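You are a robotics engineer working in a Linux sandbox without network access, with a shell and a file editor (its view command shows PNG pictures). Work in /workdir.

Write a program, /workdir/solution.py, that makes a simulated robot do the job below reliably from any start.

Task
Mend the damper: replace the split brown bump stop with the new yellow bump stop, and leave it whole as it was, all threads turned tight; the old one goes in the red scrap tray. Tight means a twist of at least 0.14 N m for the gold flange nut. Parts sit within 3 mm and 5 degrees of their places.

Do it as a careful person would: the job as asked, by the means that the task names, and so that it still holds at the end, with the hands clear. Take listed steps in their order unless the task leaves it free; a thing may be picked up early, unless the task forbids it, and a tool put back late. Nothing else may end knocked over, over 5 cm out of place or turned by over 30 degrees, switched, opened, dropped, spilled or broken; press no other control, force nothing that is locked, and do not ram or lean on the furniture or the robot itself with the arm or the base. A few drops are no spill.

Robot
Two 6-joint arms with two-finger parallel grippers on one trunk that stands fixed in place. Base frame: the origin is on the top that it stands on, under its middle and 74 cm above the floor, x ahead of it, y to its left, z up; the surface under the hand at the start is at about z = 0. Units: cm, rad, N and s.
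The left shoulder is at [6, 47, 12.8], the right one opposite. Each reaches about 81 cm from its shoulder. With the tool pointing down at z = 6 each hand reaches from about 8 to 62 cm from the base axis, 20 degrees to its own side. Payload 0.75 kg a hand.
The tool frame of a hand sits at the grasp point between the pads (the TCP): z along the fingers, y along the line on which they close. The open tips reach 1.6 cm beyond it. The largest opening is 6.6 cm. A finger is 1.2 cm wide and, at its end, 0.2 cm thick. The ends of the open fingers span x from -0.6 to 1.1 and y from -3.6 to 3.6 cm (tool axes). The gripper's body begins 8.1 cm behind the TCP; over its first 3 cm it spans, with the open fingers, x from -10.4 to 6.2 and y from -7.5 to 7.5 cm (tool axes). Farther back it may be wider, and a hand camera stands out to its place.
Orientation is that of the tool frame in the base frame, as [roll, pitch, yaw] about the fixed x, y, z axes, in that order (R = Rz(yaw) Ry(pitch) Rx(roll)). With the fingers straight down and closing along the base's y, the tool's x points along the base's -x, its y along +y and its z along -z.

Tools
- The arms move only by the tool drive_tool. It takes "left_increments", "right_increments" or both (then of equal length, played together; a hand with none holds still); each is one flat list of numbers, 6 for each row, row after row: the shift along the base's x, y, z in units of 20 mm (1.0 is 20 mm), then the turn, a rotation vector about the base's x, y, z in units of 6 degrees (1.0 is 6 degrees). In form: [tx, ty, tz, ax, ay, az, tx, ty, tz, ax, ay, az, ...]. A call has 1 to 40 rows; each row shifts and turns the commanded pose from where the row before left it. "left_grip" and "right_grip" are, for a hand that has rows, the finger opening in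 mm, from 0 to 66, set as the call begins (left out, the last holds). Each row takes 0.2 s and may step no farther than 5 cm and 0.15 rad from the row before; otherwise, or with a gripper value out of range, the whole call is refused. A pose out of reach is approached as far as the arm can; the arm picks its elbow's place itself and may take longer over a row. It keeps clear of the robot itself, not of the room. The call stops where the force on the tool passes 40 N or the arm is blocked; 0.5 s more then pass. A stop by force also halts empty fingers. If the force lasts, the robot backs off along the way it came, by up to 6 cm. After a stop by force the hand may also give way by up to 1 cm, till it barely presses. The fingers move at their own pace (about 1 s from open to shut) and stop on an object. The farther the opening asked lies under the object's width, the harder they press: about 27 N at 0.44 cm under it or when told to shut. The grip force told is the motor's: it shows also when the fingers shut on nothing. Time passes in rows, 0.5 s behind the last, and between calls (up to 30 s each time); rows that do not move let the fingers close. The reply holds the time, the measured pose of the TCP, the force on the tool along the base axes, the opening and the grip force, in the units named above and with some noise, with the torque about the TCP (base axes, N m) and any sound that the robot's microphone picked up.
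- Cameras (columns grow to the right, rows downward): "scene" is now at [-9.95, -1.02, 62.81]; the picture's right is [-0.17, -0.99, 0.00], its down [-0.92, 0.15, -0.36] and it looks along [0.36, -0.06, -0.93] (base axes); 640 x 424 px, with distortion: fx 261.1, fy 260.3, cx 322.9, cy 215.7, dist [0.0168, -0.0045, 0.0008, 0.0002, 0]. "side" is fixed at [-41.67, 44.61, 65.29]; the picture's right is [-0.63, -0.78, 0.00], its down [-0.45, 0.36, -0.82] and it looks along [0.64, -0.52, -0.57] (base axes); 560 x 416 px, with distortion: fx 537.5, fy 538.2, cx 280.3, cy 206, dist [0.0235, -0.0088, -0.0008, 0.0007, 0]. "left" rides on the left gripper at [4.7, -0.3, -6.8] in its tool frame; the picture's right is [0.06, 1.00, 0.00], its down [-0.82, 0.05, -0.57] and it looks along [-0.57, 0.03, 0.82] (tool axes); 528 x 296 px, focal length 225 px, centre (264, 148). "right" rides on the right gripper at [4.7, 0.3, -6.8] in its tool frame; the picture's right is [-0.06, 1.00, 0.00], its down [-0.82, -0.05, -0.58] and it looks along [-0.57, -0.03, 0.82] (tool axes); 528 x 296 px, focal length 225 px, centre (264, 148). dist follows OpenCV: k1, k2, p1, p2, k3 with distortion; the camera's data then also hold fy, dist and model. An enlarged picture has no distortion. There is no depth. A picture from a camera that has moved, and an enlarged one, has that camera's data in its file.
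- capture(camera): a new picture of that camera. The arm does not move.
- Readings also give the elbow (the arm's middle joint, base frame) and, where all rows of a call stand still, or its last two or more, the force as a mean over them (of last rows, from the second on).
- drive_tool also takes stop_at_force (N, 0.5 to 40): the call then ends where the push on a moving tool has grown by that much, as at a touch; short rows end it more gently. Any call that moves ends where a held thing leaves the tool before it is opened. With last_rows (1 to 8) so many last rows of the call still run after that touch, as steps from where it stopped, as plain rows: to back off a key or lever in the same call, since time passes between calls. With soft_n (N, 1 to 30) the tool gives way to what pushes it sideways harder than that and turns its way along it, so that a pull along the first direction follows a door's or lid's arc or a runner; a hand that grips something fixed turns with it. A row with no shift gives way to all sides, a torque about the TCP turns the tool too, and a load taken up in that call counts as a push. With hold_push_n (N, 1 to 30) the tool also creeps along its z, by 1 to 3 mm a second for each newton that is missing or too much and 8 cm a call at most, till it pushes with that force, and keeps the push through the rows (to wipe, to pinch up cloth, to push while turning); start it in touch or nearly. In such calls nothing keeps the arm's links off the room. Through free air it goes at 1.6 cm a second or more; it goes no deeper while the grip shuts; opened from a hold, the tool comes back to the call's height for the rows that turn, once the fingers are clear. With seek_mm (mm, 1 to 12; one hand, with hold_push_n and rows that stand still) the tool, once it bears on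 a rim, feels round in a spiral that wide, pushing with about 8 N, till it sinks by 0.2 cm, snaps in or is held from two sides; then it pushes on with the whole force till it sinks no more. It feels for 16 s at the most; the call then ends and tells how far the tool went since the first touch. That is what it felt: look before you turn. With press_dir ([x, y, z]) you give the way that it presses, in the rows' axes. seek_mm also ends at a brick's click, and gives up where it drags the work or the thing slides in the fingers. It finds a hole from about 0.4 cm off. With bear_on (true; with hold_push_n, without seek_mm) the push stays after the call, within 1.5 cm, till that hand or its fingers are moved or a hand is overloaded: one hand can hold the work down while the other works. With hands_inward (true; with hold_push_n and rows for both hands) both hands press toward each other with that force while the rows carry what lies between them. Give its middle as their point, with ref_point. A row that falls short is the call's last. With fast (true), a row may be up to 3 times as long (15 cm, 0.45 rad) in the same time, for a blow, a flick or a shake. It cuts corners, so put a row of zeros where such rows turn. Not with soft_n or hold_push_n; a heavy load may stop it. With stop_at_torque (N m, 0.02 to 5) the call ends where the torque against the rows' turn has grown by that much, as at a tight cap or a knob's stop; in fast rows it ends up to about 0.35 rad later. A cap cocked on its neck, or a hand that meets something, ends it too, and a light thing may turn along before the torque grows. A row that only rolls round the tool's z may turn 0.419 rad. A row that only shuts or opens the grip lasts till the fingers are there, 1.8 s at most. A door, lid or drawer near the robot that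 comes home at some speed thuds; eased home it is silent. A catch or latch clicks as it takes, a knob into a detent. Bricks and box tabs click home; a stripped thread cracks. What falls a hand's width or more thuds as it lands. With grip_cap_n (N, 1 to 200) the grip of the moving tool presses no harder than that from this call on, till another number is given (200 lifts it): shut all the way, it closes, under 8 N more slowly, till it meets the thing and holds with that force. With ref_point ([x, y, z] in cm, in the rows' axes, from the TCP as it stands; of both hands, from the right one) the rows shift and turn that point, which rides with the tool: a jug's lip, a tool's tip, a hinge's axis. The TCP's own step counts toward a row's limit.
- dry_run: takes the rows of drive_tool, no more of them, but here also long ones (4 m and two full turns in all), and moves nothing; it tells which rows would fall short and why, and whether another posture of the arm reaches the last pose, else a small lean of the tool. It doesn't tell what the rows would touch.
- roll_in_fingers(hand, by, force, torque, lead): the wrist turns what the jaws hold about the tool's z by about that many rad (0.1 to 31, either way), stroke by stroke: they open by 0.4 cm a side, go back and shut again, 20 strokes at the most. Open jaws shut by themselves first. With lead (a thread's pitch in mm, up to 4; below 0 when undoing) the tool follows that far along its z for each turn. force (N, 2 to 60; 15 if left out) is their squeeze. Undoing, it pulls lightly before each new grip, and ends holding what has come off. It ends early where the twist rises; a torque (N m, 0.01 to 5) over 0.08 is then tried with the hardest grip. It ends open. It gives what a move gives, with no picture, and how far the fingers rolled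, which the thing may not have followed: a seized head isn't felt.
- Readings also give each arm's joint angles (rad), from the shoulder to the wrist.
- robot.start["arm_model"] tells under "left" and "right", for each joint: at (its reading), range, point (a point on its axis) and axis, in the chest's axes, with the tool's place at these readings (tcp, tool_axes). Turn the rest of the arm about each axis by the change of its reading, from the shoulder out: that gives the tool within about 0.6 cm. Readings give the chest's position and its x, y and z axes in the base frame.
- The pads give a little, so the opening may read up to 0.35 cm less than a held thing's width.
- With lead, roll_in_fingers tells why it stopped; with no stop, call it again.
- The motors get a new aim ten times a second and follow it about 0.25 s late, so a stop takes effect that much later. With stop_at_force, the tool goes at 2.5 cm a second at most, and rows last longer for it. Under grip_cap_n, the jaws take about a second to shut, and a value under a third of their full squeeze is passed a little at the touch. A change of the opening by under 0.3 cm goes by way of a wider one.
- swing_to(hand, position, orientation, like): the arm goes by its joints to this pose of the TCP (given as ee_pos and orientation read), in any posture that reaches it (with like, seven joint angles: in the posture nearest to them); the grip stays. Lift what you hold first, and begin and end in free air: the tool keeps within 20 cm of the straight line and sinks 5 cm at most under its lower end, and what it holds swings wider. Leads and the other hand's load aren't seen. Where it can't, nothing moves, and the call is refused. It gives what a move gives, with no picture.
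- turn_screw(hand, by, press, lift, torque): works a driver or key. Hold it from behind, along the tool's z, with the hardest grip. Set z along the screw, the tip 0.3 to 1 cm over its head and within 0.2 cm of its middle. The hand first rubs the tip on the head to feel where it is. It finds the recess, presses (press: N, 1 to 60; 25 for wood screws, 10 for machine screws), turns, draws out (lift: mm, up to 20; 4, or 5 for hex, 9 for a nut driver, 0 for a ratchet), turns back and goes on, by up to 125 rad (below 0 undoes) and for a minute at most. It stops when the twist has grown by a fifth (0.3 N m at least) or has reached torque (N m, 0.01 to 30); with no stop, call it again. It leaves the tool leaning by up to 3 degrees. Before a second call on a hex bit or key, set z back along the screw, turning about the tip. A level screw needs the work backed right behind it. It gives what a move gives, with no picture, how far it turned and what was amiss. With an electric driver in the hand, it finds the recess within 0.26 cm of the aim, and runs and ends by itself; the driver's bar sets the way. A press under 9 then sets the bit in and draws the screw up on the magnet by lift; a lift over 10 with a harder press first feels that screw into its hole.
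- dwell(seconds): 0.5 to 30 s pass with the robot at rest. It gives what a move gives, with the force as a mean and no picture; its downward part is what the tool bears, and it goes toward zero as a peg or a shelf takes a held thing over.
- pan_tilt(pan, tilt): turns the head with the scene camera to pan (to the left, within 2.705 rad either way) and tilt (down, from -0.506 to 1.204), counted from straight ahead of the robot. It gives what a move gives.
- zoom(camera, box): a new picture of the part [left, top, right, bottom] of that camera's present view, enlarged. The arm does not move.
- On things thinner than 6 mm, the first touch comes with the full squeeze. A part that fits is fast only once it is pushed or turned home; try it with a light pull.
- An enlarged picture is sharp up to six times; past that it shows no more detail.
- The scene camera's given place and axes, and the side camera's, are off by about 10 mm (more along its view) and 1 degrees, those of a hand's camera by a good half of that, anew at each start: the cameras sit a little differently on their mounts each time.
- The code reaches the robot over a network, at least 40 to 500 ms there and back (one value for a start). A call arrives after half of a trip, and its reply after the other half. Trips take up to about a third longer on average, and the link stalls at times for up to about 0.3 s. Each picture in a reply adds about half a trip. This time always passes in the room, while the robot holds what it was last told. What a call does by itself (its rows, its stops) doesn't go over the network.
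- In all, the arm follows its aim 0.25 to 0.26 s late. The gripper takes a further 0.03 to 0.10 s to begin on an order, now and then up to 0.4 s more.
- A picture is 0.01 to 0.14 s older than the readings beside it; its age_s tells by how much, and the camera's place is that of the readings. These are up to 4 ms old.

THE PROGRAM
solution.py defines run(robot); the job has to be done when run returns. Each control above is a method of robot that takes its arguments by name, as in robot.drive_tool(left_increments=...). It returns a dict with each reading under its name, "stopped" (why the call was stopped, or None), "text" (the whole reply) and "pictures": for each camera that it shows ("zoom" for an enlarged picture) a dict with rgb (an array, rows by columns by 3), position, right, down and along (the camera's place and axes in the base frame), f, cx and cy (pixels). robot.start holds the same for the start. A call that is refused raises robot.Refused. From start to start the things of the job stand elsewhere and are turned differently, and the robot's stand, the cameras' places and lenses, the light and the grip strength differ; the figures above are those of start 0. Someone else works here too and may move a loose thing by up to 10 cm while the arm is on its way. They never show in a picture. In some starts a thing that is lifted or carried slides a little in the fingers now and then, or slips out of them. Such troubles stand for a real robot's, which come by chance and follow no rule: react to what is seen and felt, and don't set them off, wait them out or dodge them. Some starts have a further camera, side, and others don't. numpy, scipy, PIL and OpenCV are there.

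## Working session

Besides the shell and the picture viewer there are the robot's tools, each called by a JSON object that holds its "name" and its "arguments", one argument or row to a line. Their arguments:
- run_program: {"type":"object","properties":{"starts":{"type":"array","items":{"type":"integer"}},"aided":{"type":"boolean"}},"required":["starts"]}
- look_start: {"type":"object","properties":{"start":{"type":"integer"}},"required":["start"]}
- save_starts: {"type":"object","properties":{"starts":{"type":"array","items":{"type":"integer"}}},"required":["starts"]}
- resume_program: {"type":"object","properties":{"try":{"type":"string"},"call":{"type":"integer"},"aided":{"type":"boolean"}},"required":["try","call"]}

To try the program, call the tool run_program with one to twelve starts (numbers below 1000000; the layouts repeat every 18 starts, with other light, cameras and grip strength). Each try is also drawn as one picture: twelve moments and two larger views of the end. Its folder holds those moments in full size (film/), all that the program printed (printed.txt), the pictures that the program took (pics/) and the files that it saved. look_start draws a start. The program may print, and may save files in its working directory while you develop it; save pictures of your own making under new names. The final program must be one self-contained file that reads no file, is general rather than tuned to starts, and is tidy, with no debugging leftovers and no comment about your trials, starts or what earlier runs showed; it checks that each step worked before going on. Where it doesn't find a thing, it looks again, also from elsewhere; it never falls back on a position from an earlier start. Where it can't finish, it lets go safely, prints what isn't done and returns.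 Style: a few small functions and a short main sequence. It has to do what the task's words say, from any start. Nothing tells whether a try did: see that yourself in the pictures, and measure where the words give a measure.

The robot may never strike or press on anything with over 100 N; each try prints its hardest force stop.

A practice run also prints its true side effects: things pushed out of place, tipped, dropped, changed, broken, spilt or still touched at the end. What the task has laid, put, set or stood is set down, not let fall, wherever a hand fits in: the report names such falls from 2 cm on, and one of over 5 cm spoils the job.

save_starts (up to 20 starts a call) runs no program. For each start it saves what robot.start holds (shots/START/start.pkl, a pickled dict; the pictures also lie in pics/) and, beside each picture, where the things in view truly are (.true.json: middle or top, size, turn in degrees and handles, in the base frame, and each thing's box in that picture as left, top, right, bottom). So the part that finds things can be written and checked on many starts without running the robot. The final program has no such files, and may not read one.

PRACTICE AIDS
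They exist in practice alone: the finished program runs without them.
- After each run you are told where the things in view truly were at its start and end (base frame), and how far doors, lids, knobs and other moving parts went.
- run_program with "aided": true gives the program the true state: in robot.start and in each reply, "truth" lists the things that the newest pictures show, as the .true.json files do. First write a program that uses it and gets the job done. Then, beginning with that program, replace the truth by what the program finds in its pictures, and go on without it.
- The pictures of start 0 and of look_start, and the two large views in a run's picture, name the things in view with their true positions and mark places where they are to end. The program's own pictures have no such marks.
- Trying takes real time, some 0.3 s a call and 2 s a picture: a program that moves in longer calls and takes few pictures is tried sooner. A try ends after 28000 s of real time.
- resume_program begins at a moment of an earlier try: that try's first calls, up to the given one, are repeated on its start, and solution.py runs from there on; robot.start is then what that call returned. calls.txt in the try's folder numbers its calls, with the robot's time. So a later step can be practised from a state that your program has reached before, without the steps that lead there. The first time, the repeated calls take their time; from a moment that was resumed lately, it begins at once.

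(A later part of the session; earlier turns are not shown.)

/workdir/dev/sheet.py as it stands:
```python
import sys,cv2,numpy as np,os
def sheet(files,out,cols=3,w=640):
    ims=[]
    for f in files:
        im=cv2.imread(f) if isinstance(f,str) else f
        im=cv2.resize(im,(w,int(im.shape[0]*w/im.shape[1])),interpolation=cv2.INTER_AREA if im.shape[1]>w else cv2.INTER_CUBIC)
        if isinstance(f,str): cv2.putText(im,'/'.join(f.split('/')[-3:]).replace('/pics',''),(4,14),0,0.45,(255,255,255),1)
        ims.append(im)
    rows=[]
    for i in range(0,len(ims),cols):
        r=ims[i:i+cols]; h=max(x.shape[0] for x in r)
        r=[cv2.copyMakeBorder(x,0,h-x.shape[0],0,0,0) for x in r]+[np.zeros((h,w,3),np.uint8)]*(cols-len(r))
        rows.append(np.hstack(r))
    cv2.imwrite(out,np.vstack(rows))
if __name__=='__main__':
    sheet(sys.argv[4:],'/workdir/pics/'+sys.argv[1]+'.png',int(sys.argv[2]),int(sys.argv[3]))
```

```bash
cd /workdir && sed -n 860,1261p solution.py
```

```text
        return hand.bench(np.r_[GRID[np.unravel_index(cost.argmin(), cost.shape)], 0])

    def choose_grasp(self, hand, part, at):
        """The tool's pose on a part, as nearly from the part's top as there is room for, and its cost."""
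        grip, around, options = part.grip_for(at), self.obstacles(hand, part), []
        for yaw, lean in product(grip.yaws, range(-180, 180, 5)):
            grasp = spin(yaw) @ rise(grip.height) @ tip(lean) @ DOWN @ rise(-grip.ahead)
            tool = at @ grasp
            if slant(tool @ DOWN) < (55 if slant(at) > 40 else 40):
                cost = abs(lean) + 50 * (abs(lean) > part.lean) + 1000 * max(0, abs(tool[2, 1]) - 0.12)
                options.append((grasp, cost + hand.awkwardness(tool, grip.width + 2, around)))
        return min(options, key=lambda option: option[1])

    def choose_rest(self, hand, spot):
        """The pose to set the held part down in: as near to upright as the hand can turn it there.

        If that is not upright yet, the part is laid so that the next grasp can be the best."""
        part, around, options = hand.load, self.obstacles(hand, hand.load), []
        hinge = unit(hand.held[1, :3] * FLAT)

        def cost(goal):
            return hand.awkwardness(goal @ inv(hand.held), hand.grip.width + 1.6, around)

        for rest, slack in part.rests.items():
            for off, way in product(range(0, slack + 1, 4), (1, -1)):
                at = part.resting(np.eye(4), pose(turn=hinge * np.radians(way * (rest + off))))
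                if slant(at @ inv(hand.held) @ DOWN) < 75:
                    goals = [spot @ spin(yaw) @ at for yaw in ANY_YAW]
                    options.append((4 * rest + 3 * off + min(map(cost, goals)), rest, goals))
        _, rest, goals = min(options, key=lambda option: option[0])
        return min(goals, key=lambda goal: cost(goal) + (3 * self.choose_grasp(hand, part, goal)[1] if rest else 0))

    def lift(self, hand, part):
        """Take hold of a part that lies on the bench."""
        self.other(hand).go_home()
        hand.open(part.span * 2 + 1.6)
        hand.travel(part.at @ self.choose_grasp(hand, part, part.at)[0] @ rise(-9), 0.5)
        self.survey(hand, part, part.at, 3)
        grasp = self.choose_grasp(hand, part, part.at)[0]
        for back, reach in ((8, 2), (4.5, 1.2), (1.5, 1)):
            hand.travel(part.at @ grasp @ rise(-back), 0.3)
            part.at = part.sight(hand.look(part.middle(part.at), part.span + 2), part.at, reach)
        hand.move(part.at @ grasp, 0.12, pace=1)
        hand.close_on(part, part.at)
        part.at = None

    def survey(self, hand, part, guess, reach):
        """See how a part lies on the bench near a pose."""
        middle = part.middle(guess)
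        part.at = part.identify(hand.look(middle, part.span + reach + 1), hand.bench(middle), reach)
        if part.at is None:
            raise Trouble(f"the {part.name} is not where it should be")

    def set_down(self, hand, spot):
        """Lower the held part till it rests on a spot, let go, and see how it lies."""
        part = hand.load
        for height in (8, 3):
            goal = self.choose_rest(hand, spot)
            hand.travel(nudged(goal, UP * height) @ inv(hand.held), 0.5)
            hand.check_load()
        for _ in range(6):
            if hand.press(-UP) < 0.1:
                break
        if hand.lowest(hand.tool) > spot[2, 3] + 2:
            raise Trouble(f"something is in the way of the {part.name}")
        if part is self.mount and 20 < slant(goal) < 100:
            self.ease_over(hand)
        hand.let_go()
        at = hand.tool @ hand.held
        hand.drive(hand.tool[:3, 2] * -6)
        self.survey(hand, part, at, 2)

    def ease_over(self, hand):
        """With a light grip, let a part that stands on one end swing down flat between the fingers."""
        at = hand.tool @ hand.held
        radius, away, hand.load = hand.load.span, -unit(at[:3, 2] * FLAT), None
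        tilts = np.radians(np.linspace(slant(at), 12, 6))
        hand.drive(rest=4, grip_cap_n=5)
        for a, b in zip(tilts, tilts[1:]):
            arc = radius * (1.3 * away * (np.cos(b) - np.cos(a)) + UP * (np.sin(b) - np.sin(a)))
            if hand.drive(np.r_[arc, np.cross(away, UP) * (a - b) * 0.6], pace=0.3):
                break
        hand.drive(grip_cap_n=200)

    def fetch(self, hand, part):
        """Get a part from the bench into a hand, if need be after righting it or bringing it into reach."""
        for _ in range(5):
            if part.at is None:
                self.find(part)
            costs = {each: self.choose_grasp(each, part, part.at)[1] for each in (hand, self.other(hand))}
            helper = min(costs, key=lambda each: costs[each] + 500 * (each is not hand))
            if costs[helper] > 1400:
                raise Trouble(f"the {part.name} lies where no hand can get at it")
            self.lift(helper, part)
            if helper is hand and slant(DOWN @ hand.held) <= part.lean:
                return
            helper.travel(nudged(helper.tool, UP * 6))
            self.set_down(helper, self.free_spot(helper, then=hand))
        raise Trouble(f"the {part.name} cannot be taken upright")

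    def grip_on_rod(self, hand, part):
        """Take hold of the topmost part on the rod, looking again at each stage of the way down."""
        damper = self.damper
        self.other(hand).go_home()
        grasp = self.choose_grasp(hand, part, damper.frames[hand] @ part.place)[0]
        hand.open(WIDE)
        damper.meet(hand, part.place @ grasp @ rise(min(part.place[2, 3] + grasp[2, 3] - 19, -8)) @ ASIDE)
        if part.period:
            damper.inspect(hand, part)
        for back in (5, 2):
            hand.move(damper.frames[hand] @ part.place @ grasp @ rise(-back), 0.15 + back / 15, pace=1)
            damper.sight(hand, 1.0)
        hand.move(damper.frames[hand] @ part.place @ grasp, 0.15, pace=1)
        hand.close_on(part, damper.frames[hand] @ part.place)

    def take_off(self, hand, part):
        """Draw a part off the rod."""
        self.grip_on_rod(hand, part)
        self.damper.parts.remove(part)
        hand.drive(UP * (CLEAR - 1 - part.place[2, 3]), pace=0.5, soft_n=2)

    def on_damper(self, hand):
        """The pose of the held part in the damper's frame."""
        return inv(self.damper.frames[hand]) @ hand.tool @ hand.held

    def centred(self, hand, height):
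        """The tool's pose that puts the held part on the rod's axis, and the mount in line with the foot."""
        yaw = heading(self.on_damper(hand))
        yaw -= wrap(yaw, 180) if hand.load is self.mount else 0
        return self.damper.frames[hand] @ rise(height) @ spin(yaw) @ inv(hand.held)

    def line_up(self, hand):
        """Bring the held part to just above the rod's tip."""
        hand.travel(self.damper.frames[hand] @ rise(CLEAR - (DOWN @ hand.held)[2, 3]) @ DOWN, 0.5)
        self.check_hold(hand)
        self.damper.sight(hand, 1.8, tilt=2.5)
        if hand.load is self.nut:
            hand.roll(-WRIST - hand.wrist)
        for _ in range(4):
            hand.move(self.centred(hand, ROD_TIP + 0.7), 0.1, pace=1)
            self.check_hold(hand)
            self.damper.sight(hand, tilt=1)
            if norm(self.on_damper(hand)[:2, 3]) < 0.13:
                return

    def put_on(self, hand, part):
        """Thread the held part onto the rod and lower it as far as it goes."""
        def height():
            return self.on_damper(hand)[2, 3]

        end, stalls = ON_TIP if part is self.nut else part.seat, 0
        self.line_up(hand)
        while stalls < 3:
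            sunk = hand.press(-UP, 6, 1.6, gap(hand.tool, self.centred(hand, height())))
            if sunk < 0.3 and height() > end + 0.35:
                self.check_hold(hand)
                if height() > end + 0.35:
                    stalls += 1
                    hand.press(-UP, 6, 4, seek_mm=3)
            self.damper.sight(hand, tilt=0.5)
            if sunk < 0.1 and height() < end + 0.35:
                part.place = rise(end) @ spin(heading(self.on_damper(hand)))
                self.damper.parts.insert(0, part)
                return
        raise Trouble(f"the {part.name} does not go onto the rod")

    def check_hold(self, hand):
        """Make sure that the held part sits well enough in the fingers to go onto the rod."""
        part = hand.load
        offset = 0.35 if part is self.nut else 2
        if not hand.check_load() or norm(hand.held[:2, 3]) > offset or slant(DOWN @ hand.held) > 1.6 * part.lean:
            raise Trouble(f"the {part.name} has slid in the fingers")


# ---------------------------------------------------------------- the job

TIGHT, FIRM = 0.155, 0.18   # the least twist (N m) that is accepted, and the twist aimed at
TRIES = 6


class Job(Bench):
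    """The work on the nut, and the steps of the job."""

    def over_nut(self):
        """Bring the open right hand over the nut on the rod, and see how the nut sits."""
        hand, damper = self.right, self.damper
        hand.open(2.8)
        for height in (9, 5):
            hand.travel(damper.frames[hand] @ rise(self.nut.place[2, 3] + height) @ DOWN, 0.3)
            damper.sight(hand, 1.8)
        damper.inspect(hand, self.nut)

    def grip_nut(self, way):
        """Take the nut on the rod by its flats, with the wrist wound back for a stroke (1 tightens, -1 undoes)."""
        hand, nut, grip = self.right, self.nut, self.nut.grips[0]
        hand.open(2.8)
        for looks in range(5):
            at = self.damper.frames[hand] @ nut.place
            now = heading(inv(at) @ hand.tool @ DOWN)
            yaw = way * 60 * ((way * now + np.degrees(WRIST + way * hand.wrist) + 4) // 60)
            goal = at @ spin(yaw) @ rise(grip.height + grip.ahead) @ DOWN
            if looks and norm(gap(hand.tool, goal)[:3] * [1, 1, 0.7]) < 0.15 and abs(now - yaw) < 3:
                break
            if abs(now - yaw) > 10:
                hand.drive(UP * 1.5)    # the arm sags while the wrist turns: keep the tips off the mount
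                hand.roll(np.radians(now - yaw))
            hand.move(goal, 0.1, pace=1)
            self.damper.inspect(hand, nut)
        hand.drive(rest=4, opening=0)
        if not hand.holds(grip):
            raise Trouble("the fingers missed the nut")

    def stroke(self, way, **options):
        """Turn the gripped nut as far as the wrist goes; tells whether it was stopped."""
        hand, before = self.right, self.right.wrist
        stopped = hand.roll(way * WRIST - before, **options)
        angle = hand.wrist - before
        height = np.clip(self.nut.place[2, 3] - PITCH * angle / 2 / np.pi, self.nut.seat, ON_TIP)
        self.nut.place = rise(height) @ spin(heading(self.nut.place) - np.degrees(angle))
        return stopped

    def unscrew(self):
        """Undo the nut till a light pull takes it off the rod."""
        hand, nut = self.right, self.nut
        self.over_nut()
        for _ in range(14):
            self.grip_nut(-1)
            self.stroke(-1)
            if nut.place[2, 3] > ON_TIP - 0.1 and hand.press(UP) > 0.7:
                hand.close_on(nut, hand.tool @ rise(nut.grips[0].height + nut.grips[0].ahead) @ DOWN)
                self.damper.parts.remove(nut)
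                return
        raise Trouble("the nut does not come off")

    def start_nut(self):
        """Give the nut on the rod's tip its first turn, and feel that the thread has caught."""
        self.stroke(1, hold_push_n=3, press_dir=[0, 0, -1])
        if self.right.press(UP, seconds=1.6) > 0.6:
            self.damper.parts.remove(self.nut)
            raise Trouble("the nut has not caught the thread")

    def tighten(self):
        """Run the nut down, then turn it on in small steps till the twist, less the wrist's own, is enough."""
        hand, nut, idle = self.right, self.nut, [0.03]
        for _ in range(16):
            self.grip_nut(1)
            if not self.stroke(1, swing=0.15, stop_at_torque=0.07):
                idle.append(hand.twist)
            elif nut.place[2, 3] > nut.seat + 0.25:
                self.stroke(-1)
            else:
                twists, peak = [0, 0], 0
                while peak < FIRM and hand.wrist < WRIST and hand.holds(nut.grips[0]):
                    hand.roll(0.04, rest=4)
                    twists.append(hand.twist - max(np.median(idle), 0.02))
                    peak = max(peak, np.median(twists[-3:]))
                if peak >= TIGHT:
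                    return
        raise Trouble("the nut does not get tight")

    def pick(self, hand, part):
        """Get a part into a hand, from wherever it is."""
        if part not in self.damper.parts:
            self.fetch(hand, part)
        elif part is self.nut:
            self.unscrew()
        else:
            self.take_off(hand, part)

    def fitted(self, part):
        """Whether a part was last seen in its place, or for the nut, on its thread."""
        highest = ON_TIP - 0.1 if part is self.nut else part.seat + 0.6
        return part in self.damper.parts and part.place[2, 3] < highest

    def straighten(self, mount):
        """Turn the mount on the rod till it is in line with the foot."""
        for _ in range(3):
            if abs(wrap(heading(mount.place), 180)) < 2:
                return
            self.grip_on_rod(self.right, mount)
            self.right.roll(np.radians(wrap(heading(mount.place), 180)), swing=0.1, rest=2)
            mount.place = rise(mount.seat)
            self.leave(mount)
        raise Trouble("the mount stays askew")

    def leave(self, part):
        """Let go on the rod, draw back along it, and see how a part sits."""
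        hand, above = self.right, self.damper.frames[self.right] @ rise(CLEAR + 1)
        hand.let_go()
        hand.drive(above[:3, 2] * (above[2, 3] - hand.tool[2, 3]), pace=1)
        self.damper.overlook(hand, part)

    def in_tray(self, part):
        if part in self.damper.parts:
            return False
        self.find_tray()
        if part.at is None:
            self.find(part)
        return np.all(np.abs(carry(inv(self.tray), part.middle(part.at))[:2]) < np.array(TRAY_SIZE) / 2 - 1)

    def tray_floor(self, hand):
        """Go over the tray, and make sure that its floor is below."""
        floor = hand.bench(self.tray[:3, 3]) @ rise(TRAY_FLOOR)
        hand.travel(nudged(self.choose_rest(hand, floor), UP * 8) @ inv(hand.held))
        if not tinted(hand.look(floor[:3, 3], 12), carry(floor, ring(5, 0)), "red", 0.6):
            raise Trouble("the tray is not where it should be")
        return floor

    def look_around(self, part):
        for hand in (self.left, self.right):
            hand.calibrate()
        self.find_damper()
        self.right.go_home()
        self.backdrop = things_behind(self.head.look(MIDDLE, 32), MIDDLE[0] + 8)
        self.find_tray()
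        self.find(part)

    def lay_aside(self, part):
        self.pick(self.right, part)
        self.set_down(self.right, self.free_spot(self.right))

    def scrap(self, part):
        """Set a part down in the tray."""
        if not self.in_tray(part):
            self.pick(self.left, part)
            self.set_down(self.left, self.tray_floor(self.left))
            self.left.go_home()
        if not self.in_tray(part):
            raise Trouble(f"the {part.name} is not in the tray")

    def refit(self, part):
        """Put a part on its seat on the rod."""
        if not self.fitted(part):
            self.pick(self.right, part)
            self.put_on(self.right, part)
            self.leave(part)
        if not self.fitted(part):
            raise Trouble(f"the {part.name} is not in its place")
        if part is self.mount:
            self.straighten(part)

    def screw_on(self, nut):
        """Put the nut on and tighten it, with the mount in line under it."""
        def askew():
            return abs(wrap(heading(self.mount.place), 180)) > 4

        if self.fitted(nut):
            self.over_nut()
        else:
            self.pick(self.right, nut)
            self.put_on(self.right, nut)
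            self.start_nut()
        if askew():
            if nut.place[2, 3] < nut.seat + 0.3:
                self.grip_nut(-1)
                self.stroke(-1)
            self.leave(self.mount)
            self.straighten(self.mount)
            self.over_nut()
        self.tighten()
        self.leave(self.mount)
        if askew():
            raise Trouble("the mount has turned with the nut")

    def draw_back(self):
        """Raise the hands, and set down what they hold."""
        for hand in (self.left, self.right):
            if not hand.load:
                hand.let_go()
            hand.drive(UP * max(CLEAR - hand.lowest(hand.tool), 0), pace=1, soft_n=3)
            if hand.load:
                self.set_down(hand, self.free_spot(hand))
            hand.go_home()

    def attempt(self, step, part):
        """Do a step; after a trouble, draw back, see anew where the part is, and try again."""
        for tried in range(TRIES):
            try:
                if tried:
                    self.draw_back()
                if tried and step != self.look_around:
                    self.damper.recheck(self.right, part)
                step(part)
                return True
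            except (Trouble, self.right.robot.Refused) as trouble:
                print(f"{step.__name__}: {trouble}")
        return False


def run(robot):
    """Do the steps in their order, and tell what is left undone."""
    job = Job(robot)
    steps = [(job.look_around, job.new), (job.lay_aside, job.nut), (job.lay_aside, job.mount), (job.scrap, job.old),
             (job.refit, job.new), (job.refit, job.mount), (job.screw_on, job.nut)]
    while steps and job.attempt(*steps[0]):
        steps.pop(0)
    for step, part in steps:
        print(f"Not done: {step.__name__.replace('_', ' ')} ({part.name})")
    try:
        job.draw_back()
    except (Trouble, robot.Refused) as trouble:
        print(f"Not done: drawing the hands back ({trouble})")
```

{"name": "run_program", "arguments": {
  "starts": [66,67,68,69,70,71,72,73,74,75,76,77],
  "aided": false
}}

```text
start 66: the program ran to its end; ended at 716 s after 379 calls; force stops 0; side effects: none; picture: runs/033_start66/film.png
truly, at the start (base frame, cm): yellow bump stop middle [7.2, -14.2, 2.8], turned 28.0 degrees; top mount middle [23.0, -10.0, 9.2], turned -90.0 degrees; gold flange nut middle [23.0, -10.0, 10.9], turned -90.0 degrees; split brown bump stop middle [23.0, -10.0, 4.6], turned -90.0 degrees; scrap top [24.5, 14.0, 0.4], turned -90.0 degrees; red scrap tray middle [24.5, 14.0, 1.8], turned -90.0 degrees; leaflet middle [46.3, -10.7, 13.3], turned -98.0 degrees; carton of split pins middle [64.0, -52.0, 1.5], turned -94.0 degrees; carton of grommets middle [63.0, -63.5, 1.8], turned -85.0 degrees
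truly, at the end (base frame, cm): yellow bump stop middle [23.0, -10.0, 4.6], turned 49.0 degrees; top mount middle [23.0, -10.0, 9.2], turned -91.0 degrees; gold flange nut middle [23.0, -10.0, 10.9], turned 126.0 degrees; split brown bump stop middle [23.6, 13.0, 3.2], turned -49.0 degrees; scrap top [24.6, 13.9, 0.4], turned -90.0 degrees; red scrap tray middle [24.6, 13.9, 1.8], turned -90.0 degrees; leaflet middle [46.3, -10.7, 13.3], turned -98.0 degrees; carton of spacers middle [55.5, 42.0, 2.1], turned -83.0 degrees

start 67: the program ran to its end; ended at 794 s after 504 calls; force stops 0; side effects: none; picture: runs/033_start67/film.png
truly, at the start (base frame, cm): yellow bump stop middle [21.1, -24.4, 2.8], turned 105.0 degrees; top mount middle [18.0, -10.0, 9.2], turned -90.0 degrees; gold flange nut middle [18.0, -10.0, 10.9], turned -90.0 degrees; split brown bump stop middle [18.0, -10.0, 4.6], turned -90.0 degrees; scrap top [19.5, 14.0, 0.4], turned -90.0 degrees; carton of spacers middle [50.5, 42.0, 2.1], turned -83.0 degrees; carton of gaiters middle [59.0, 44.0, 1.5], turned -87.0 degrees; carton of bushes middle [59.5, 33.0, 1.8], turned -92.0 degrees; leaflet middle [40.7, -5.1, 13.3], turned -93.0 degrees; carton of split pins middle [59.0, -52.0, 1.5], turned -94.0 degrees
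truly, at the end (base frame, cm): yellow bump stop middle [18.0, -10.0, 4.6], turned 106.0 degrees; top mount middle [18.0, -10.0, 9.2], turned -90.0 degrees; gold flange nut middle [18.0, -10.0, 10.9], turned -106.0 degrees; split brown bump stop middle [20.8, 16.4, 3.2], turned -52.0 degrees; scrap top [19.6, 13.8, 0.4], turned -90.0 degrees; red scrap tray middle [19.6, 13.8, 1.8], turned -90.0 degrees; leaflet middle [40.7, -5.1, 13.3], turned -93.0 degrees; carton of spacers middle [50.5, 42.0, 2.1], turned -83.0 degrees; carton of bushes middle [59.5, 33.0, 1.8], turned -92.0 degrees; carton of gaiters middle [59.0, 44.0, 1.5], turned -87.0 degrees
screw_on: the nut is not where it should be

start 68: the program ran to its end; ended at 551 s after 383 calls; force stops 0; side effects: none; picture: runs/033_start68/film.png
truly, at the start (base frame, cm): yellow bump stop middle [14.4, -17.4, 2.8], turned 143.0 degrees; top mount middle [13.0, -5.0, 9.2], turned -90.0 degrees; gold flange nut middle [13.0, -5.0, 10.9], turned -90.0 degrees; split brown bump stop middle [13.0, -5.0, 4.6], turned -90.0 degrees; scrap top [14.5, 19.0, 0.4], turned -90.0 degrees; leaflet middle [42.9, 8.1, 13.3], turned -88.0 degrees; red scrap tray middle [14.5, 19.0, 1.8], turned -90.0 degrees; carton of split pins middle [54.0, -47.0, 1.5], turned -94.0 degrees
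truly, at the end (base frame, cm): yellow bump stop middle [13.0, -5.0, 4.6], turned 114.0 degrees; top mount middle [13.0, -5.0, 9.2], turned 89.0 degrees; gold flange nut middle [13.0, -5.0, 10.9], turned 21.0 degrees; split brown bump stop middle [15.7, 18.2, 3.2], turned -93.0 degrees; scrap top [14.5, 19.0, 0.4], turned -90.0 degrees; leaflet middle [42.9, 8.1, 13.3], turned -88.0 degrees; red scrap tray middle [14.5, 19.0, 1.8], turned -90.0 degrees; carton of spacers middle [45.5, 47.0, 2.1], turned -83.0 degrees; carton of bushes middle [54.5, 38.0, 1.8], turned -92.0 degrees; carton of split pins middle [54.0, -47.0, 1.5], turned -94.0 degrees; carton of gaiters middle [54.0, 49.0, 1.5], turned -87.0 degrees

start 69: the program ran to its end; ended at 752 s after 432 calls; force stops 0; side effects: none; picture: runs/033_start69/film.png
truly, at the start (base frame, cm): yellow bump stop middle [14.0, -19.7, 2.8], turned 118.0 degrees; top mount middle [18.0, 0.0, 9.2], turned -90.0 degrees; gold flange nut middle [18.0, 0.0, 10.9], turned -90.0 degrees; split brown bump stop middle [18.0, 0.0, 4.6], turned -90.0 degrees; scrap top [19.5, 24.0, 0.4], turned -90.0 degrees; leaflet middle [50.7, 8.4, 13.3], turned -100.0 degrees; red scrap tray middle [19.5, 24.0, 1.8], turned -90.0 degrees
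truly, at the end (base frame, cm): yellow bump stop middle [18.0, 0.0, 4.6], turned 114.0 degrees; top mount middle [18.0, 0.0, 9.2], turned -91.0 degrees; gold flange nut middle [18.0, 0.0, 10.9], turned 18.0 degrees; split brown bump stop middle [18.5, 26.8, 3.2], turned -159.0 degrees; scrap top [19.5, 24.0, 0.4], turned -90.0 degrees; red scrap tray middle [19.5, 24.0, 1.8], turned -90.0 degrees; leaflet middle [50.7, 8.4, 13.3], turned -100.0 degrees; carton of spacers middle [50.5, 52.0, 2.1], turned -83.0 degrees; carton of split pins middle [59.0, -42.0, 1.5], turned -94.0 degrees; carton of bushes middle [59.5, 43.0, 1.8], turned -92.0 degrees

start 70: the program ran to its end; ended at 685 s after 411 calls; force stops 0; side effects: none; picture: runs/033_start70/film.png
truly, at the start (base frame, cm): yellow bump stop middle [9.1, -21.0, 2.8], turned -157.0 degrees; top mount middle [23.0, -5.0, 9.2], turned -90.0 degrees; gold flange nut middle [23.0, -5.0, 10.9], turned -90.0 degrees; split brown bump stop middle [23.0, -5.0, 4.6], turned -90.0 degrees; scrap top [24.5, 19.0, 0.4], turned -90.0 degrees; leaflet middle [53.3, -14.5, 13.3], turned -103.0 degrees; red scrap tray middle [24.5, 19.0, 1.8], turned -90.0 degrees
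truly, at the end (base frame, cm): yellow bump stop middle [23.0, -5.0, 4.6], turned -161.0 degrees; top mount middle [23.0, -5.0, 9.2], turned -91.0 degrees; gold flange nut middle [23.0, -5.0, 10.9], turned 132.0 degrees; split brown bump stop middle [22.7, 19.0, 3.2], turned -72.0 degrees; scrap top [24.5, 19.0, 0.4], turned -90.0 degrees; red scrap tray middle [24.5, 19.0, 1.8], turned -90.0 degrees; leaflet middle [53.3, -14.5, 13.3], turned -103.0 degrees; carton of spacers middle [55.5, 47.0, 2.1], turned -83.0 degrees

start 71: the program ran to its end; ended at 623 s after 480 calls; force stops 0; side effects: none; picture: runs/033_start71/film.png
truly, at the start (base frame, cm): yellow bump stop middle [21.6, -18.7, 2.8], turned 91.0 degrees; top mount middle [18.0, -10.0, 9.2], turned -90.0 degrees; gold flange nut middle [18.0, -10.0, 10.9], turned -90.0 degrees; split brown bump stop middle [18.0, -10.0, 4.6], turned -90.0 degrees; scrap top [19.5, 14.0, 0.4], turned -90.0 degrees; leaflet middle [45.5, -19.3, 13.3], turned -105.0 degrees; carton of spacers middle [50.5, 42.0, 2.1], turned -83.0 degrees; carton of gaiters middle [59.0, 44.0, 1.5], turned -87.0 degrees; carton of bushes middle [59.5, 33.0, 1.8], turned -92.0 degrees; carton of split pins middle [59.0, -52.0, 1.5], turned -94.0 degrees
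truly, at the end (base frame, cm): yellow bump stop middle [18.0, -10.0, 4.6], turned 156.0 degrees; top mount middle [18.0, -10.0, 9.2], turned -89.0 degrees; gold flange nut middle [18.0, -10.0, 10.9], turned 12.0 degrees; split brown bump stop middle [21.2, 14.7, 3.2], turned -20.0 degrees; scrap top [19.6, 13.9, 0.4], turned -90.0 degrees; leaflet middle [45.5, -19.3, 13.3], turned -105.0 degrees; red scrap tray middle [19.6, 13.9, 1.8], turned -90.0 degrees; carton of spacers middle [50.5, 42.0, 2.1], turned -83.0 degrees; carton of bushes middle [59.5, 33.0, 1.8], turned -92.0 degrees

start 72: the program ran to its end; ended at 693 s after 408 calls; force stops 0; side effects: none; picture: runs/033_start72/film.png
truly, at the start (base frame, cm): yellow bump stop middle [25.5, -19.5, 2.8], turned -28.0 degrees; top mount middle [18.0, 0.0, 9.2], turned -90.0 degrees; gold flange nut middle [18.0, 0.0, 10.9], turned -90.0 degrees; split brown bump stop middle [18.0, 0.0, 4.6], turned -90.0 degrees; scrap top [19.5, 24.0, 0.4], turned -90.0 degrees; leaflet middle [45.5, -11.2, 13.3], turned -74.0 degrees; red scrap tray middle [19.5, 24.0, 1.8], turned -90.0 degrees
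truly, at the end (base frame, cm): yellow bump stop middle [18.0, 0.0, 4.6], turned -31.0 degrees; top mount middle [18.0, 0.0, 9.2], turned -91.0 degrees; gold flange nut middle [18.0, 0.0, 10.9], turned 18.0 degrees; split brown bump stop middle [19.7, 25.2, 3.2], turned -122.0 degrees; scrap top [19.5, 24.0, 0.4], turned -90.0 degrees; red scrap tray middle [19.5, 24.0, 1.8], turned -90.0 degrees; leaflet middle [45.5, -11.2, 13.3], turned -74.0 degrees; carton of spacers middle [50.5, 52.0, 2.1], turned -83.0 degrees; carton of bushes middle [59.5, 43.0, 1.8], turned -92.0 degrees; carton of split pins middle [59.0, -42.0, 1.5], turned -94.0 degrees

start 73: the program ran to its end; ended at 671 s after 407 calls; force stops 0; side effects: none; picture: runs/033_start73/film.png
truly, at the start (base frame, cm): yellow bump stop middle [16.5, -20.5, 2.8], turned -179.0 degrees; top mount middle [18.0, -10.0, 9.2], turned -90.0 degrees; gold flange nut middle [18.0, -10.0, 10.9], turned -90.0 degrees; split brown bump stop middle [18.0, -10.0, 4.6], turned -90.0 degrees; scrap top [19.5, 14.0, 0.4], turned -90.0 degrees; carton of spacers middle [50.5, 42.0, 2.1], turned -83.0 degrees; carton of gaiters middle [59.0, 44.0, 1.5], turned -87.0 degrees; leaflet middle [38.6, -1.2, 13.3], turned -89.0 degrees; carton of bushes middle [59.5, 33.0, 1.8], turned -92.0 degrees; carton of split pins middle [59.0, -52.0, 1.5], turned -94.0 degrees
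truly, at the end (base frame, cm): yellow bump stop middle [18.0, -10.0, 4.6], turned -176.0 degrees; top mount middle [18.0, -10.1, 9.2], turned -90.0 degrees; gold flange nut middle [18.0, -10.0, 10.9], turned 132.0 degrees; split brown bump stop middle [19.6, 14.6, 3.2], turned -35.0 degrees; scrap top [19.5, 14.0, 0.4], turned -90.0 degrees; red scrap tray middle [19.5, 14.0, 1.8], turned -90.0 degrees; leaflet middle [38.6, -1.2, 13.3], turned -89.0 degrees; carton of spacers middle [50.5, 42.0, 2.1], turned -83.0 degrees; carton of bushes middle [59.5, 33.0, 1.8], turned -92.0 degrees

start 74: the program ran to its end; ended at 581 s after 410 calls; force stops 0; side effects: none; picture: runs/033_start74/film.png
truly, at the start (base frame, cm): yellow bump stop middle [27.3, -6.1, 2.8], turned 126.0 degrees; top mount middle [18.0, -10.0, 9.2], turned -90.0 degrees; gold flange nut middle [18.0, -10.0, 10.9], turned -90.0 degrees; split brown bump stop middle [18.0, -10.0, 4.6], turned -90.0 degrees; scrap top [19.5, 14.0, 0.4], turned -90.0 degrees; red scrap tray middle [19.5, 14.0, 1.8], turned -90.0 degrees; leaflet middle [50.0, -8.7, 13.3], turned -88.0 degrees
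truly, at the end (base frame, cm): yellow bump stop middle [18.0, -10.0, 4.6], turned -53.0 degrees; top mount middle [18.0, -10.0, 9.2], turned -90.0 degrees; gold flange nut middle [18.0, -10.0, 10.9], turned 14.0 degrees; split brown bump stop middle [18.0, 12.4, 3.2], turned -49.0 degrees; scrap top [19.6, 13.9, 0.4], turned -90.0 degrees; red scrap tray middle [19.6, 13.9, 1.8], turned -90.0 degrees; leaflet middle [50.0, -8.7, 13.3], turned -88.0 degrees; carton of spacers middle [50.5, 42.0, 2.1], turned -83.0 degrees; carton of bushes middle [59.5, 33.0, 1.8], turned -92.0 degrees
refit: the yellow stop is not where it should be

start 75: the program ran to its end; ended at 647 s after 460 calls; force stops 0; side effects: none; picture: runs/033_start75/film.png
truly, at the start (base frame, cm): yellow bump stop middle [3.7, -24.2, 2.8], turned -179.0 degrees; top mount middle [23.0, -5.0, 9.2], turned -90.0 degrees; gold flange nut middle [23.0, -5.0, 10.9], turned -90.0 degrees; split brown bump stop middle [23.0, -5.0, 4.6], turned -90.0 degrees; scrap top [24.5, 19.0, 0.4], turned -90.0 degrees; red scrap tray middle [24.5, 19.0, 1.8], turned -90.0 degrees; leaflet middle [55.7, -0.2, 13.3], turned -83.0 degrees
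truly, at the end (base frame, cm): yellow bump stop middle [23.0, -5.0, 4.6], turned 137.0 degrees; top mount middle [23.0, -5.0, 9.2], turned -91.0 degrees; gold flange nut middle [23.0, -5.0, 10.9], turned 127.0 degrees; split brown bump stop middle [23.0, 17.4, 3.2], turned -57.0 degrees; scrap top [24.5, 19.0, 0.4], turned -90.0 degrees; red scrap tray middle [24.5, 19.0, 1.8], turned -90.0 degrees; leaflet middle [55.7, -0.2, 13.3], turned -83.0 degrees; carton of spacers middle [55.5, 47.0, 2.1], turned -83.0 degrees
refit: the yellow stop is not where it should be

start 76: the program ran to its end; ended at 621 s after 411 calls; force stops 0; side effects: none; picture: runs/033_start76/film.png
truly, at the start (base frame, cm): yellow bump stop middle [0.1, -13.2, 2.8], turned -63.0 degrees; top mount middle [18.0, -10.0, 9.2], turned -90.0 degrees; gold flange nut middle [18.0, -10.0, 10.9], turned -90.0 degrees; split brown bump stop middle [18.0, -10.0, 4.6], turned -90.0 degrees; scrap top [19.5, 14.0, 0.4], turned -90.0 degrees; carton of spacers middle [50.5, 42.0, 2.1], turned -83.0 degrees; leaflet middle [52.2, -6.9, 13.3], turned -91.0 degrees; carton of gaiters middle [59.0, 44.0, 1.5], turned -87.0 degrees; carton of bushes middle [59.5, 33.0, 1.8], turned -92.0 degrees
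truly, at the end (base frame, cm): yellow bump stop middle [18.0, -10.0, 4.6], turned -17.0 degrees; top mount middle [18.0, -10.0, 9.2], turned -90.0 degrees; gold flange nut middle [18.0, -10.0, 10.9], turned 134.0 degrees; split brown bump stop middle [19.5, 13.1, 3.2], turned -44.0 degrees; scrap top [19.5, 13.9, 0.4], turned -90.0 degrees; red scrap tray middle [19.5, 13.9, 1.8], turned -90.0 degrees; leaflet middle [52.2, -6.9, 13.3], turned -91.0 degrees; carton of spacers middle [50.5, 42.0, 2.1], turned -83.0 degrees; carton of bushes middle [59.5, 33.0, 1.8], turned -92.0 degrees

start 77: the program ran to its end; ended at 590 s after 408 calls; force stops 0; side effects: none; picture: runs/033_start77/film.png
truly, at the start (base frame, cm): yellow bump stop middle [23.3, 4.6, 2.8], turned -135.0 degrees; top mount middle [23.0, -5.0, 9.2], turned -90.0 degrees; gold flange nut middle [23.0, -5.0, 10.9], turned -90.0 degrees; split brown bump stop middle [23.0, -5.0, 4.6], turned -90.0 degrees; scrap top [24.5, 19.0, 0.4], turned -90.0 degrees; red scrap tray middle [24.5, 19.0, 1.8], turned -90.0 degrees; leaflet middle [54.3, 5.7, 13.3], turned -73.0 degrees
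truly, at the end (base frame, cm): yellow bump stop middle [23.0, -5.0, 4.6], turned 133.0 degrees; top mount middle [23.0, -5.0, 9.2], turned -90.0 degrees; gold flange nut middle [23.0, -5.0, 10.9], turned 13.0 degrees; split brown bump stop middle [23.6, 19.5, 3.2], turned -31.0 degrees; scrap top [24.5, 19.0, 0.4], turned -90.0 degrees; red scrap tray middle [24.5, 19.0, 1.8], turned -90.0 degrees; leaflet middle [54.3, 5.7, 13.3], turned -73.0 degrees; carton of spacers middle [55.5, 47.0, 2.1], turned -83.0 degrees
screw_on: the nut is not where it should be
```

View /workdir/runs/033_start68/film.png

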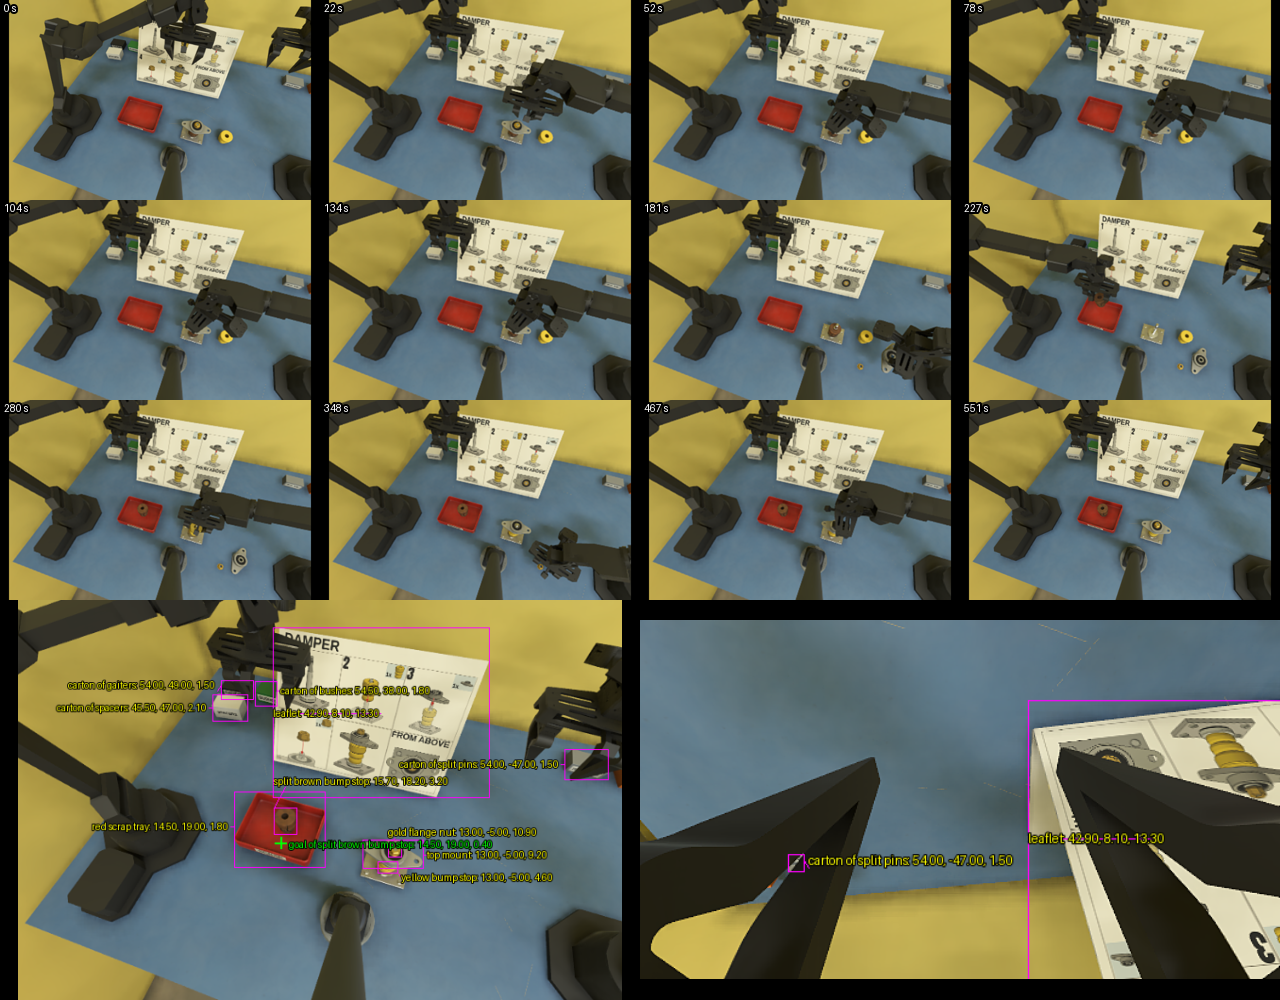

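```bash
cd /workdir; ls runs/033_start68 runs/033_start68/film; ls runs/033_start68/pics | wc -l; head -30 runs/033_start68/calls.txt; tail -40 runs/033_start68/calls.txt
```

```text
runs/033_start68:
calls.txt
film
film.png
pics
printed.txt
solution.py

runs/033_start68/film:
00_0s.png
01_22s.png
02_52s.png
03_78s.png
04_104s.png
05_134s.png
06_181s.png
07_227s.png
08_280s.png
09_348s.png
10_467s.png
11_551s.png
206
1 1.6 s drive_tool
2 3.9 s drive_tool
3 4.0 s zoom
4 5.8 s drive_tool
5 7.1 s drive_tool
6 7.2 s zoom
7 7.5 s zoom
8 7.6 s zoom
9 11.1 s drive_tool
10 11.2 s zoom
11 12.7 s drive_tool
12 12.7 s zoom
13 16.5 s drive_tool
14 16.6 s zoom
15 16.7 s zoom
16 16.8 s zoom
17 16.9 s zoom
18 19.3 s drive_tool
19 22.2 s drive_tool
20 23.0 s drive_tool
21 23.0 s zoom
22 24.4 s drive_tool
23 25.1 s drive_tool
24 25.2 s zoom
25 25.4 s zoom
26 27.3 s drive_tool
27 28.1 s drive_tool
28 29.3 s drive_tool
29 30.6 s drive_tool
30 31.4 s drive_tool
344 474.4 s zoom
345 476.8 s drive_tool
346 488.7 s drive_tool
347 490.5 s drive_tool
348 491.2 s drive_tool
349 494.6 s drive_tool
350 495.5 s drive_tool
351 496.3 s drive_tool
352 496.4 s zoom
353 498.5 s drive_tool
354 509.2 s drive_tool
355 511.0 s drive_tool
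356 511.7 s drive_tool
357 515.1 s drive_tool
358 516.0 s drive_tool
359 516.8 s drive_tool
360 516.9 s zoom
361 519.0 s drive_tool
362 520.9 s drive_tool
363 522.5 s drive_tool
364 524.0 s drive_tool
365 525.6 s drive_tool
366 527.2 s drive_tool
367 528.7 s drive_tool
368 530.3 s drive_tool
369 531.8 s drive_tool
370 533.4 s drive_tool
371 535.1 s drive_tool
372 536.5 s drive_tool
373 537.3 s drive_tool
374 539.4 s drive_tool
375 540.4 s drive_tool
376 542.3 s drive_tool
377 542.4 s zoom
378 542.7 s zoom
379 544.9 s drive_tool
380 545.6 s drive_tool
381 547.2 s drive_tool
382 547.9 s drive_tool
383 551.3 s drive_tool
```

```bash
cd /workdir && ls runs/033_start68/pics | grep png | head -14; ls runs/033_start68/pics | grep png | tail -4; P=runs/033_start68/pics; python3 dev/sheet.py a 2 640 $(ls $P/*.png | sed -n '5,6p') $(ls $P/*.png | tail -2)
```

```text
000_left.png
000_right.png
000_scene.png
000_side.png
003_zoom.png
007_zoom.png
008_zoom.png
009_zoom.png
012_zoom.png
014_zoom.png
017_zoom.png
018_zoom.png
019_zoom.png
020_zoom.png
396_zoom.png
404_zoom.png
422_zoom.png
423_zoom.png
```

View /workdir/pics/a.png

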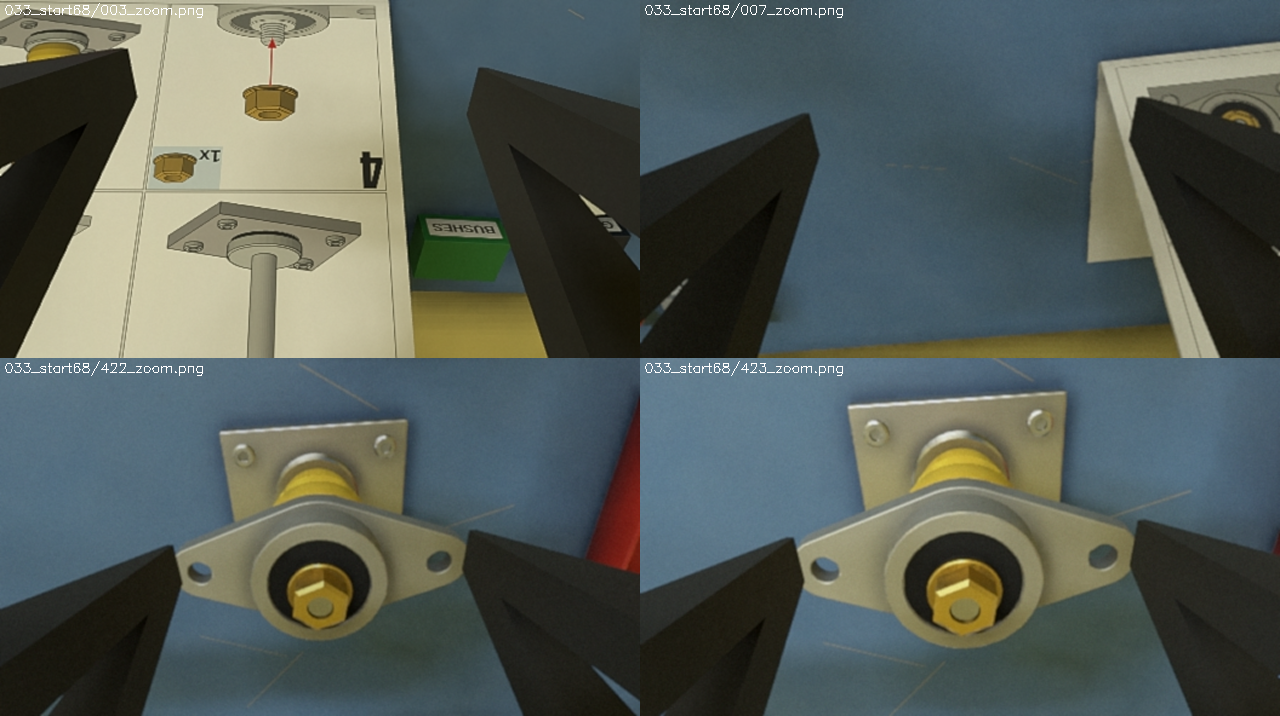

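```bash
cd /workdir && for s in 67 74 75 77; do echo "== $s"; cat runs/033_start$s/printed.txt; ls runs/033_start$s/film | tr '\n' ' '; echo; done; python3 dev/sheet.py a 2 900 runs/033_start67/film.png runs/033_start77/film.png; python3 dev/sheet.py b 2 900 runs/033_start74/film.png runs/033_start75/film.png
```

```text
== 67
screw_on: the nut is not where it should be
00_0s.png 01_33s.png 02_71s.png 03_94s.png 04_133s.png 05_186s.png 06_263s.png 07_361s.png 08_498s.png 09_582s.png 10_688s.png 11_794s.png 
== 74
refit: the yellow stop is not where it should be
00_0s.png 01_22s.png 02_55s.png 03_82s.png 04_108s.png 05_139s.png 06_184s.png 07_232s.png 08_289s.png 09_360s.png 10_479s.png 11_581s.png 
== 75
refit: the yellow stop is not where it should be
00_0s.png 01_23s.png 02_45s.png 03_87s.png 04_113s.png 05_148s.png 06_192s.png 07_239s.png 08_302s.png 09_420s.png 10_526s.png 11_647s.png 
== 77
screw_on: the nut is not where it should be
00_0s.png 01_24s.png 02_49s.png 03_86s.png 04_116s.png 05_148s.png 06_183s.png 07_233s.png 08_290s.png 09_401s.png 10_493s.png 11_590s.png 
```

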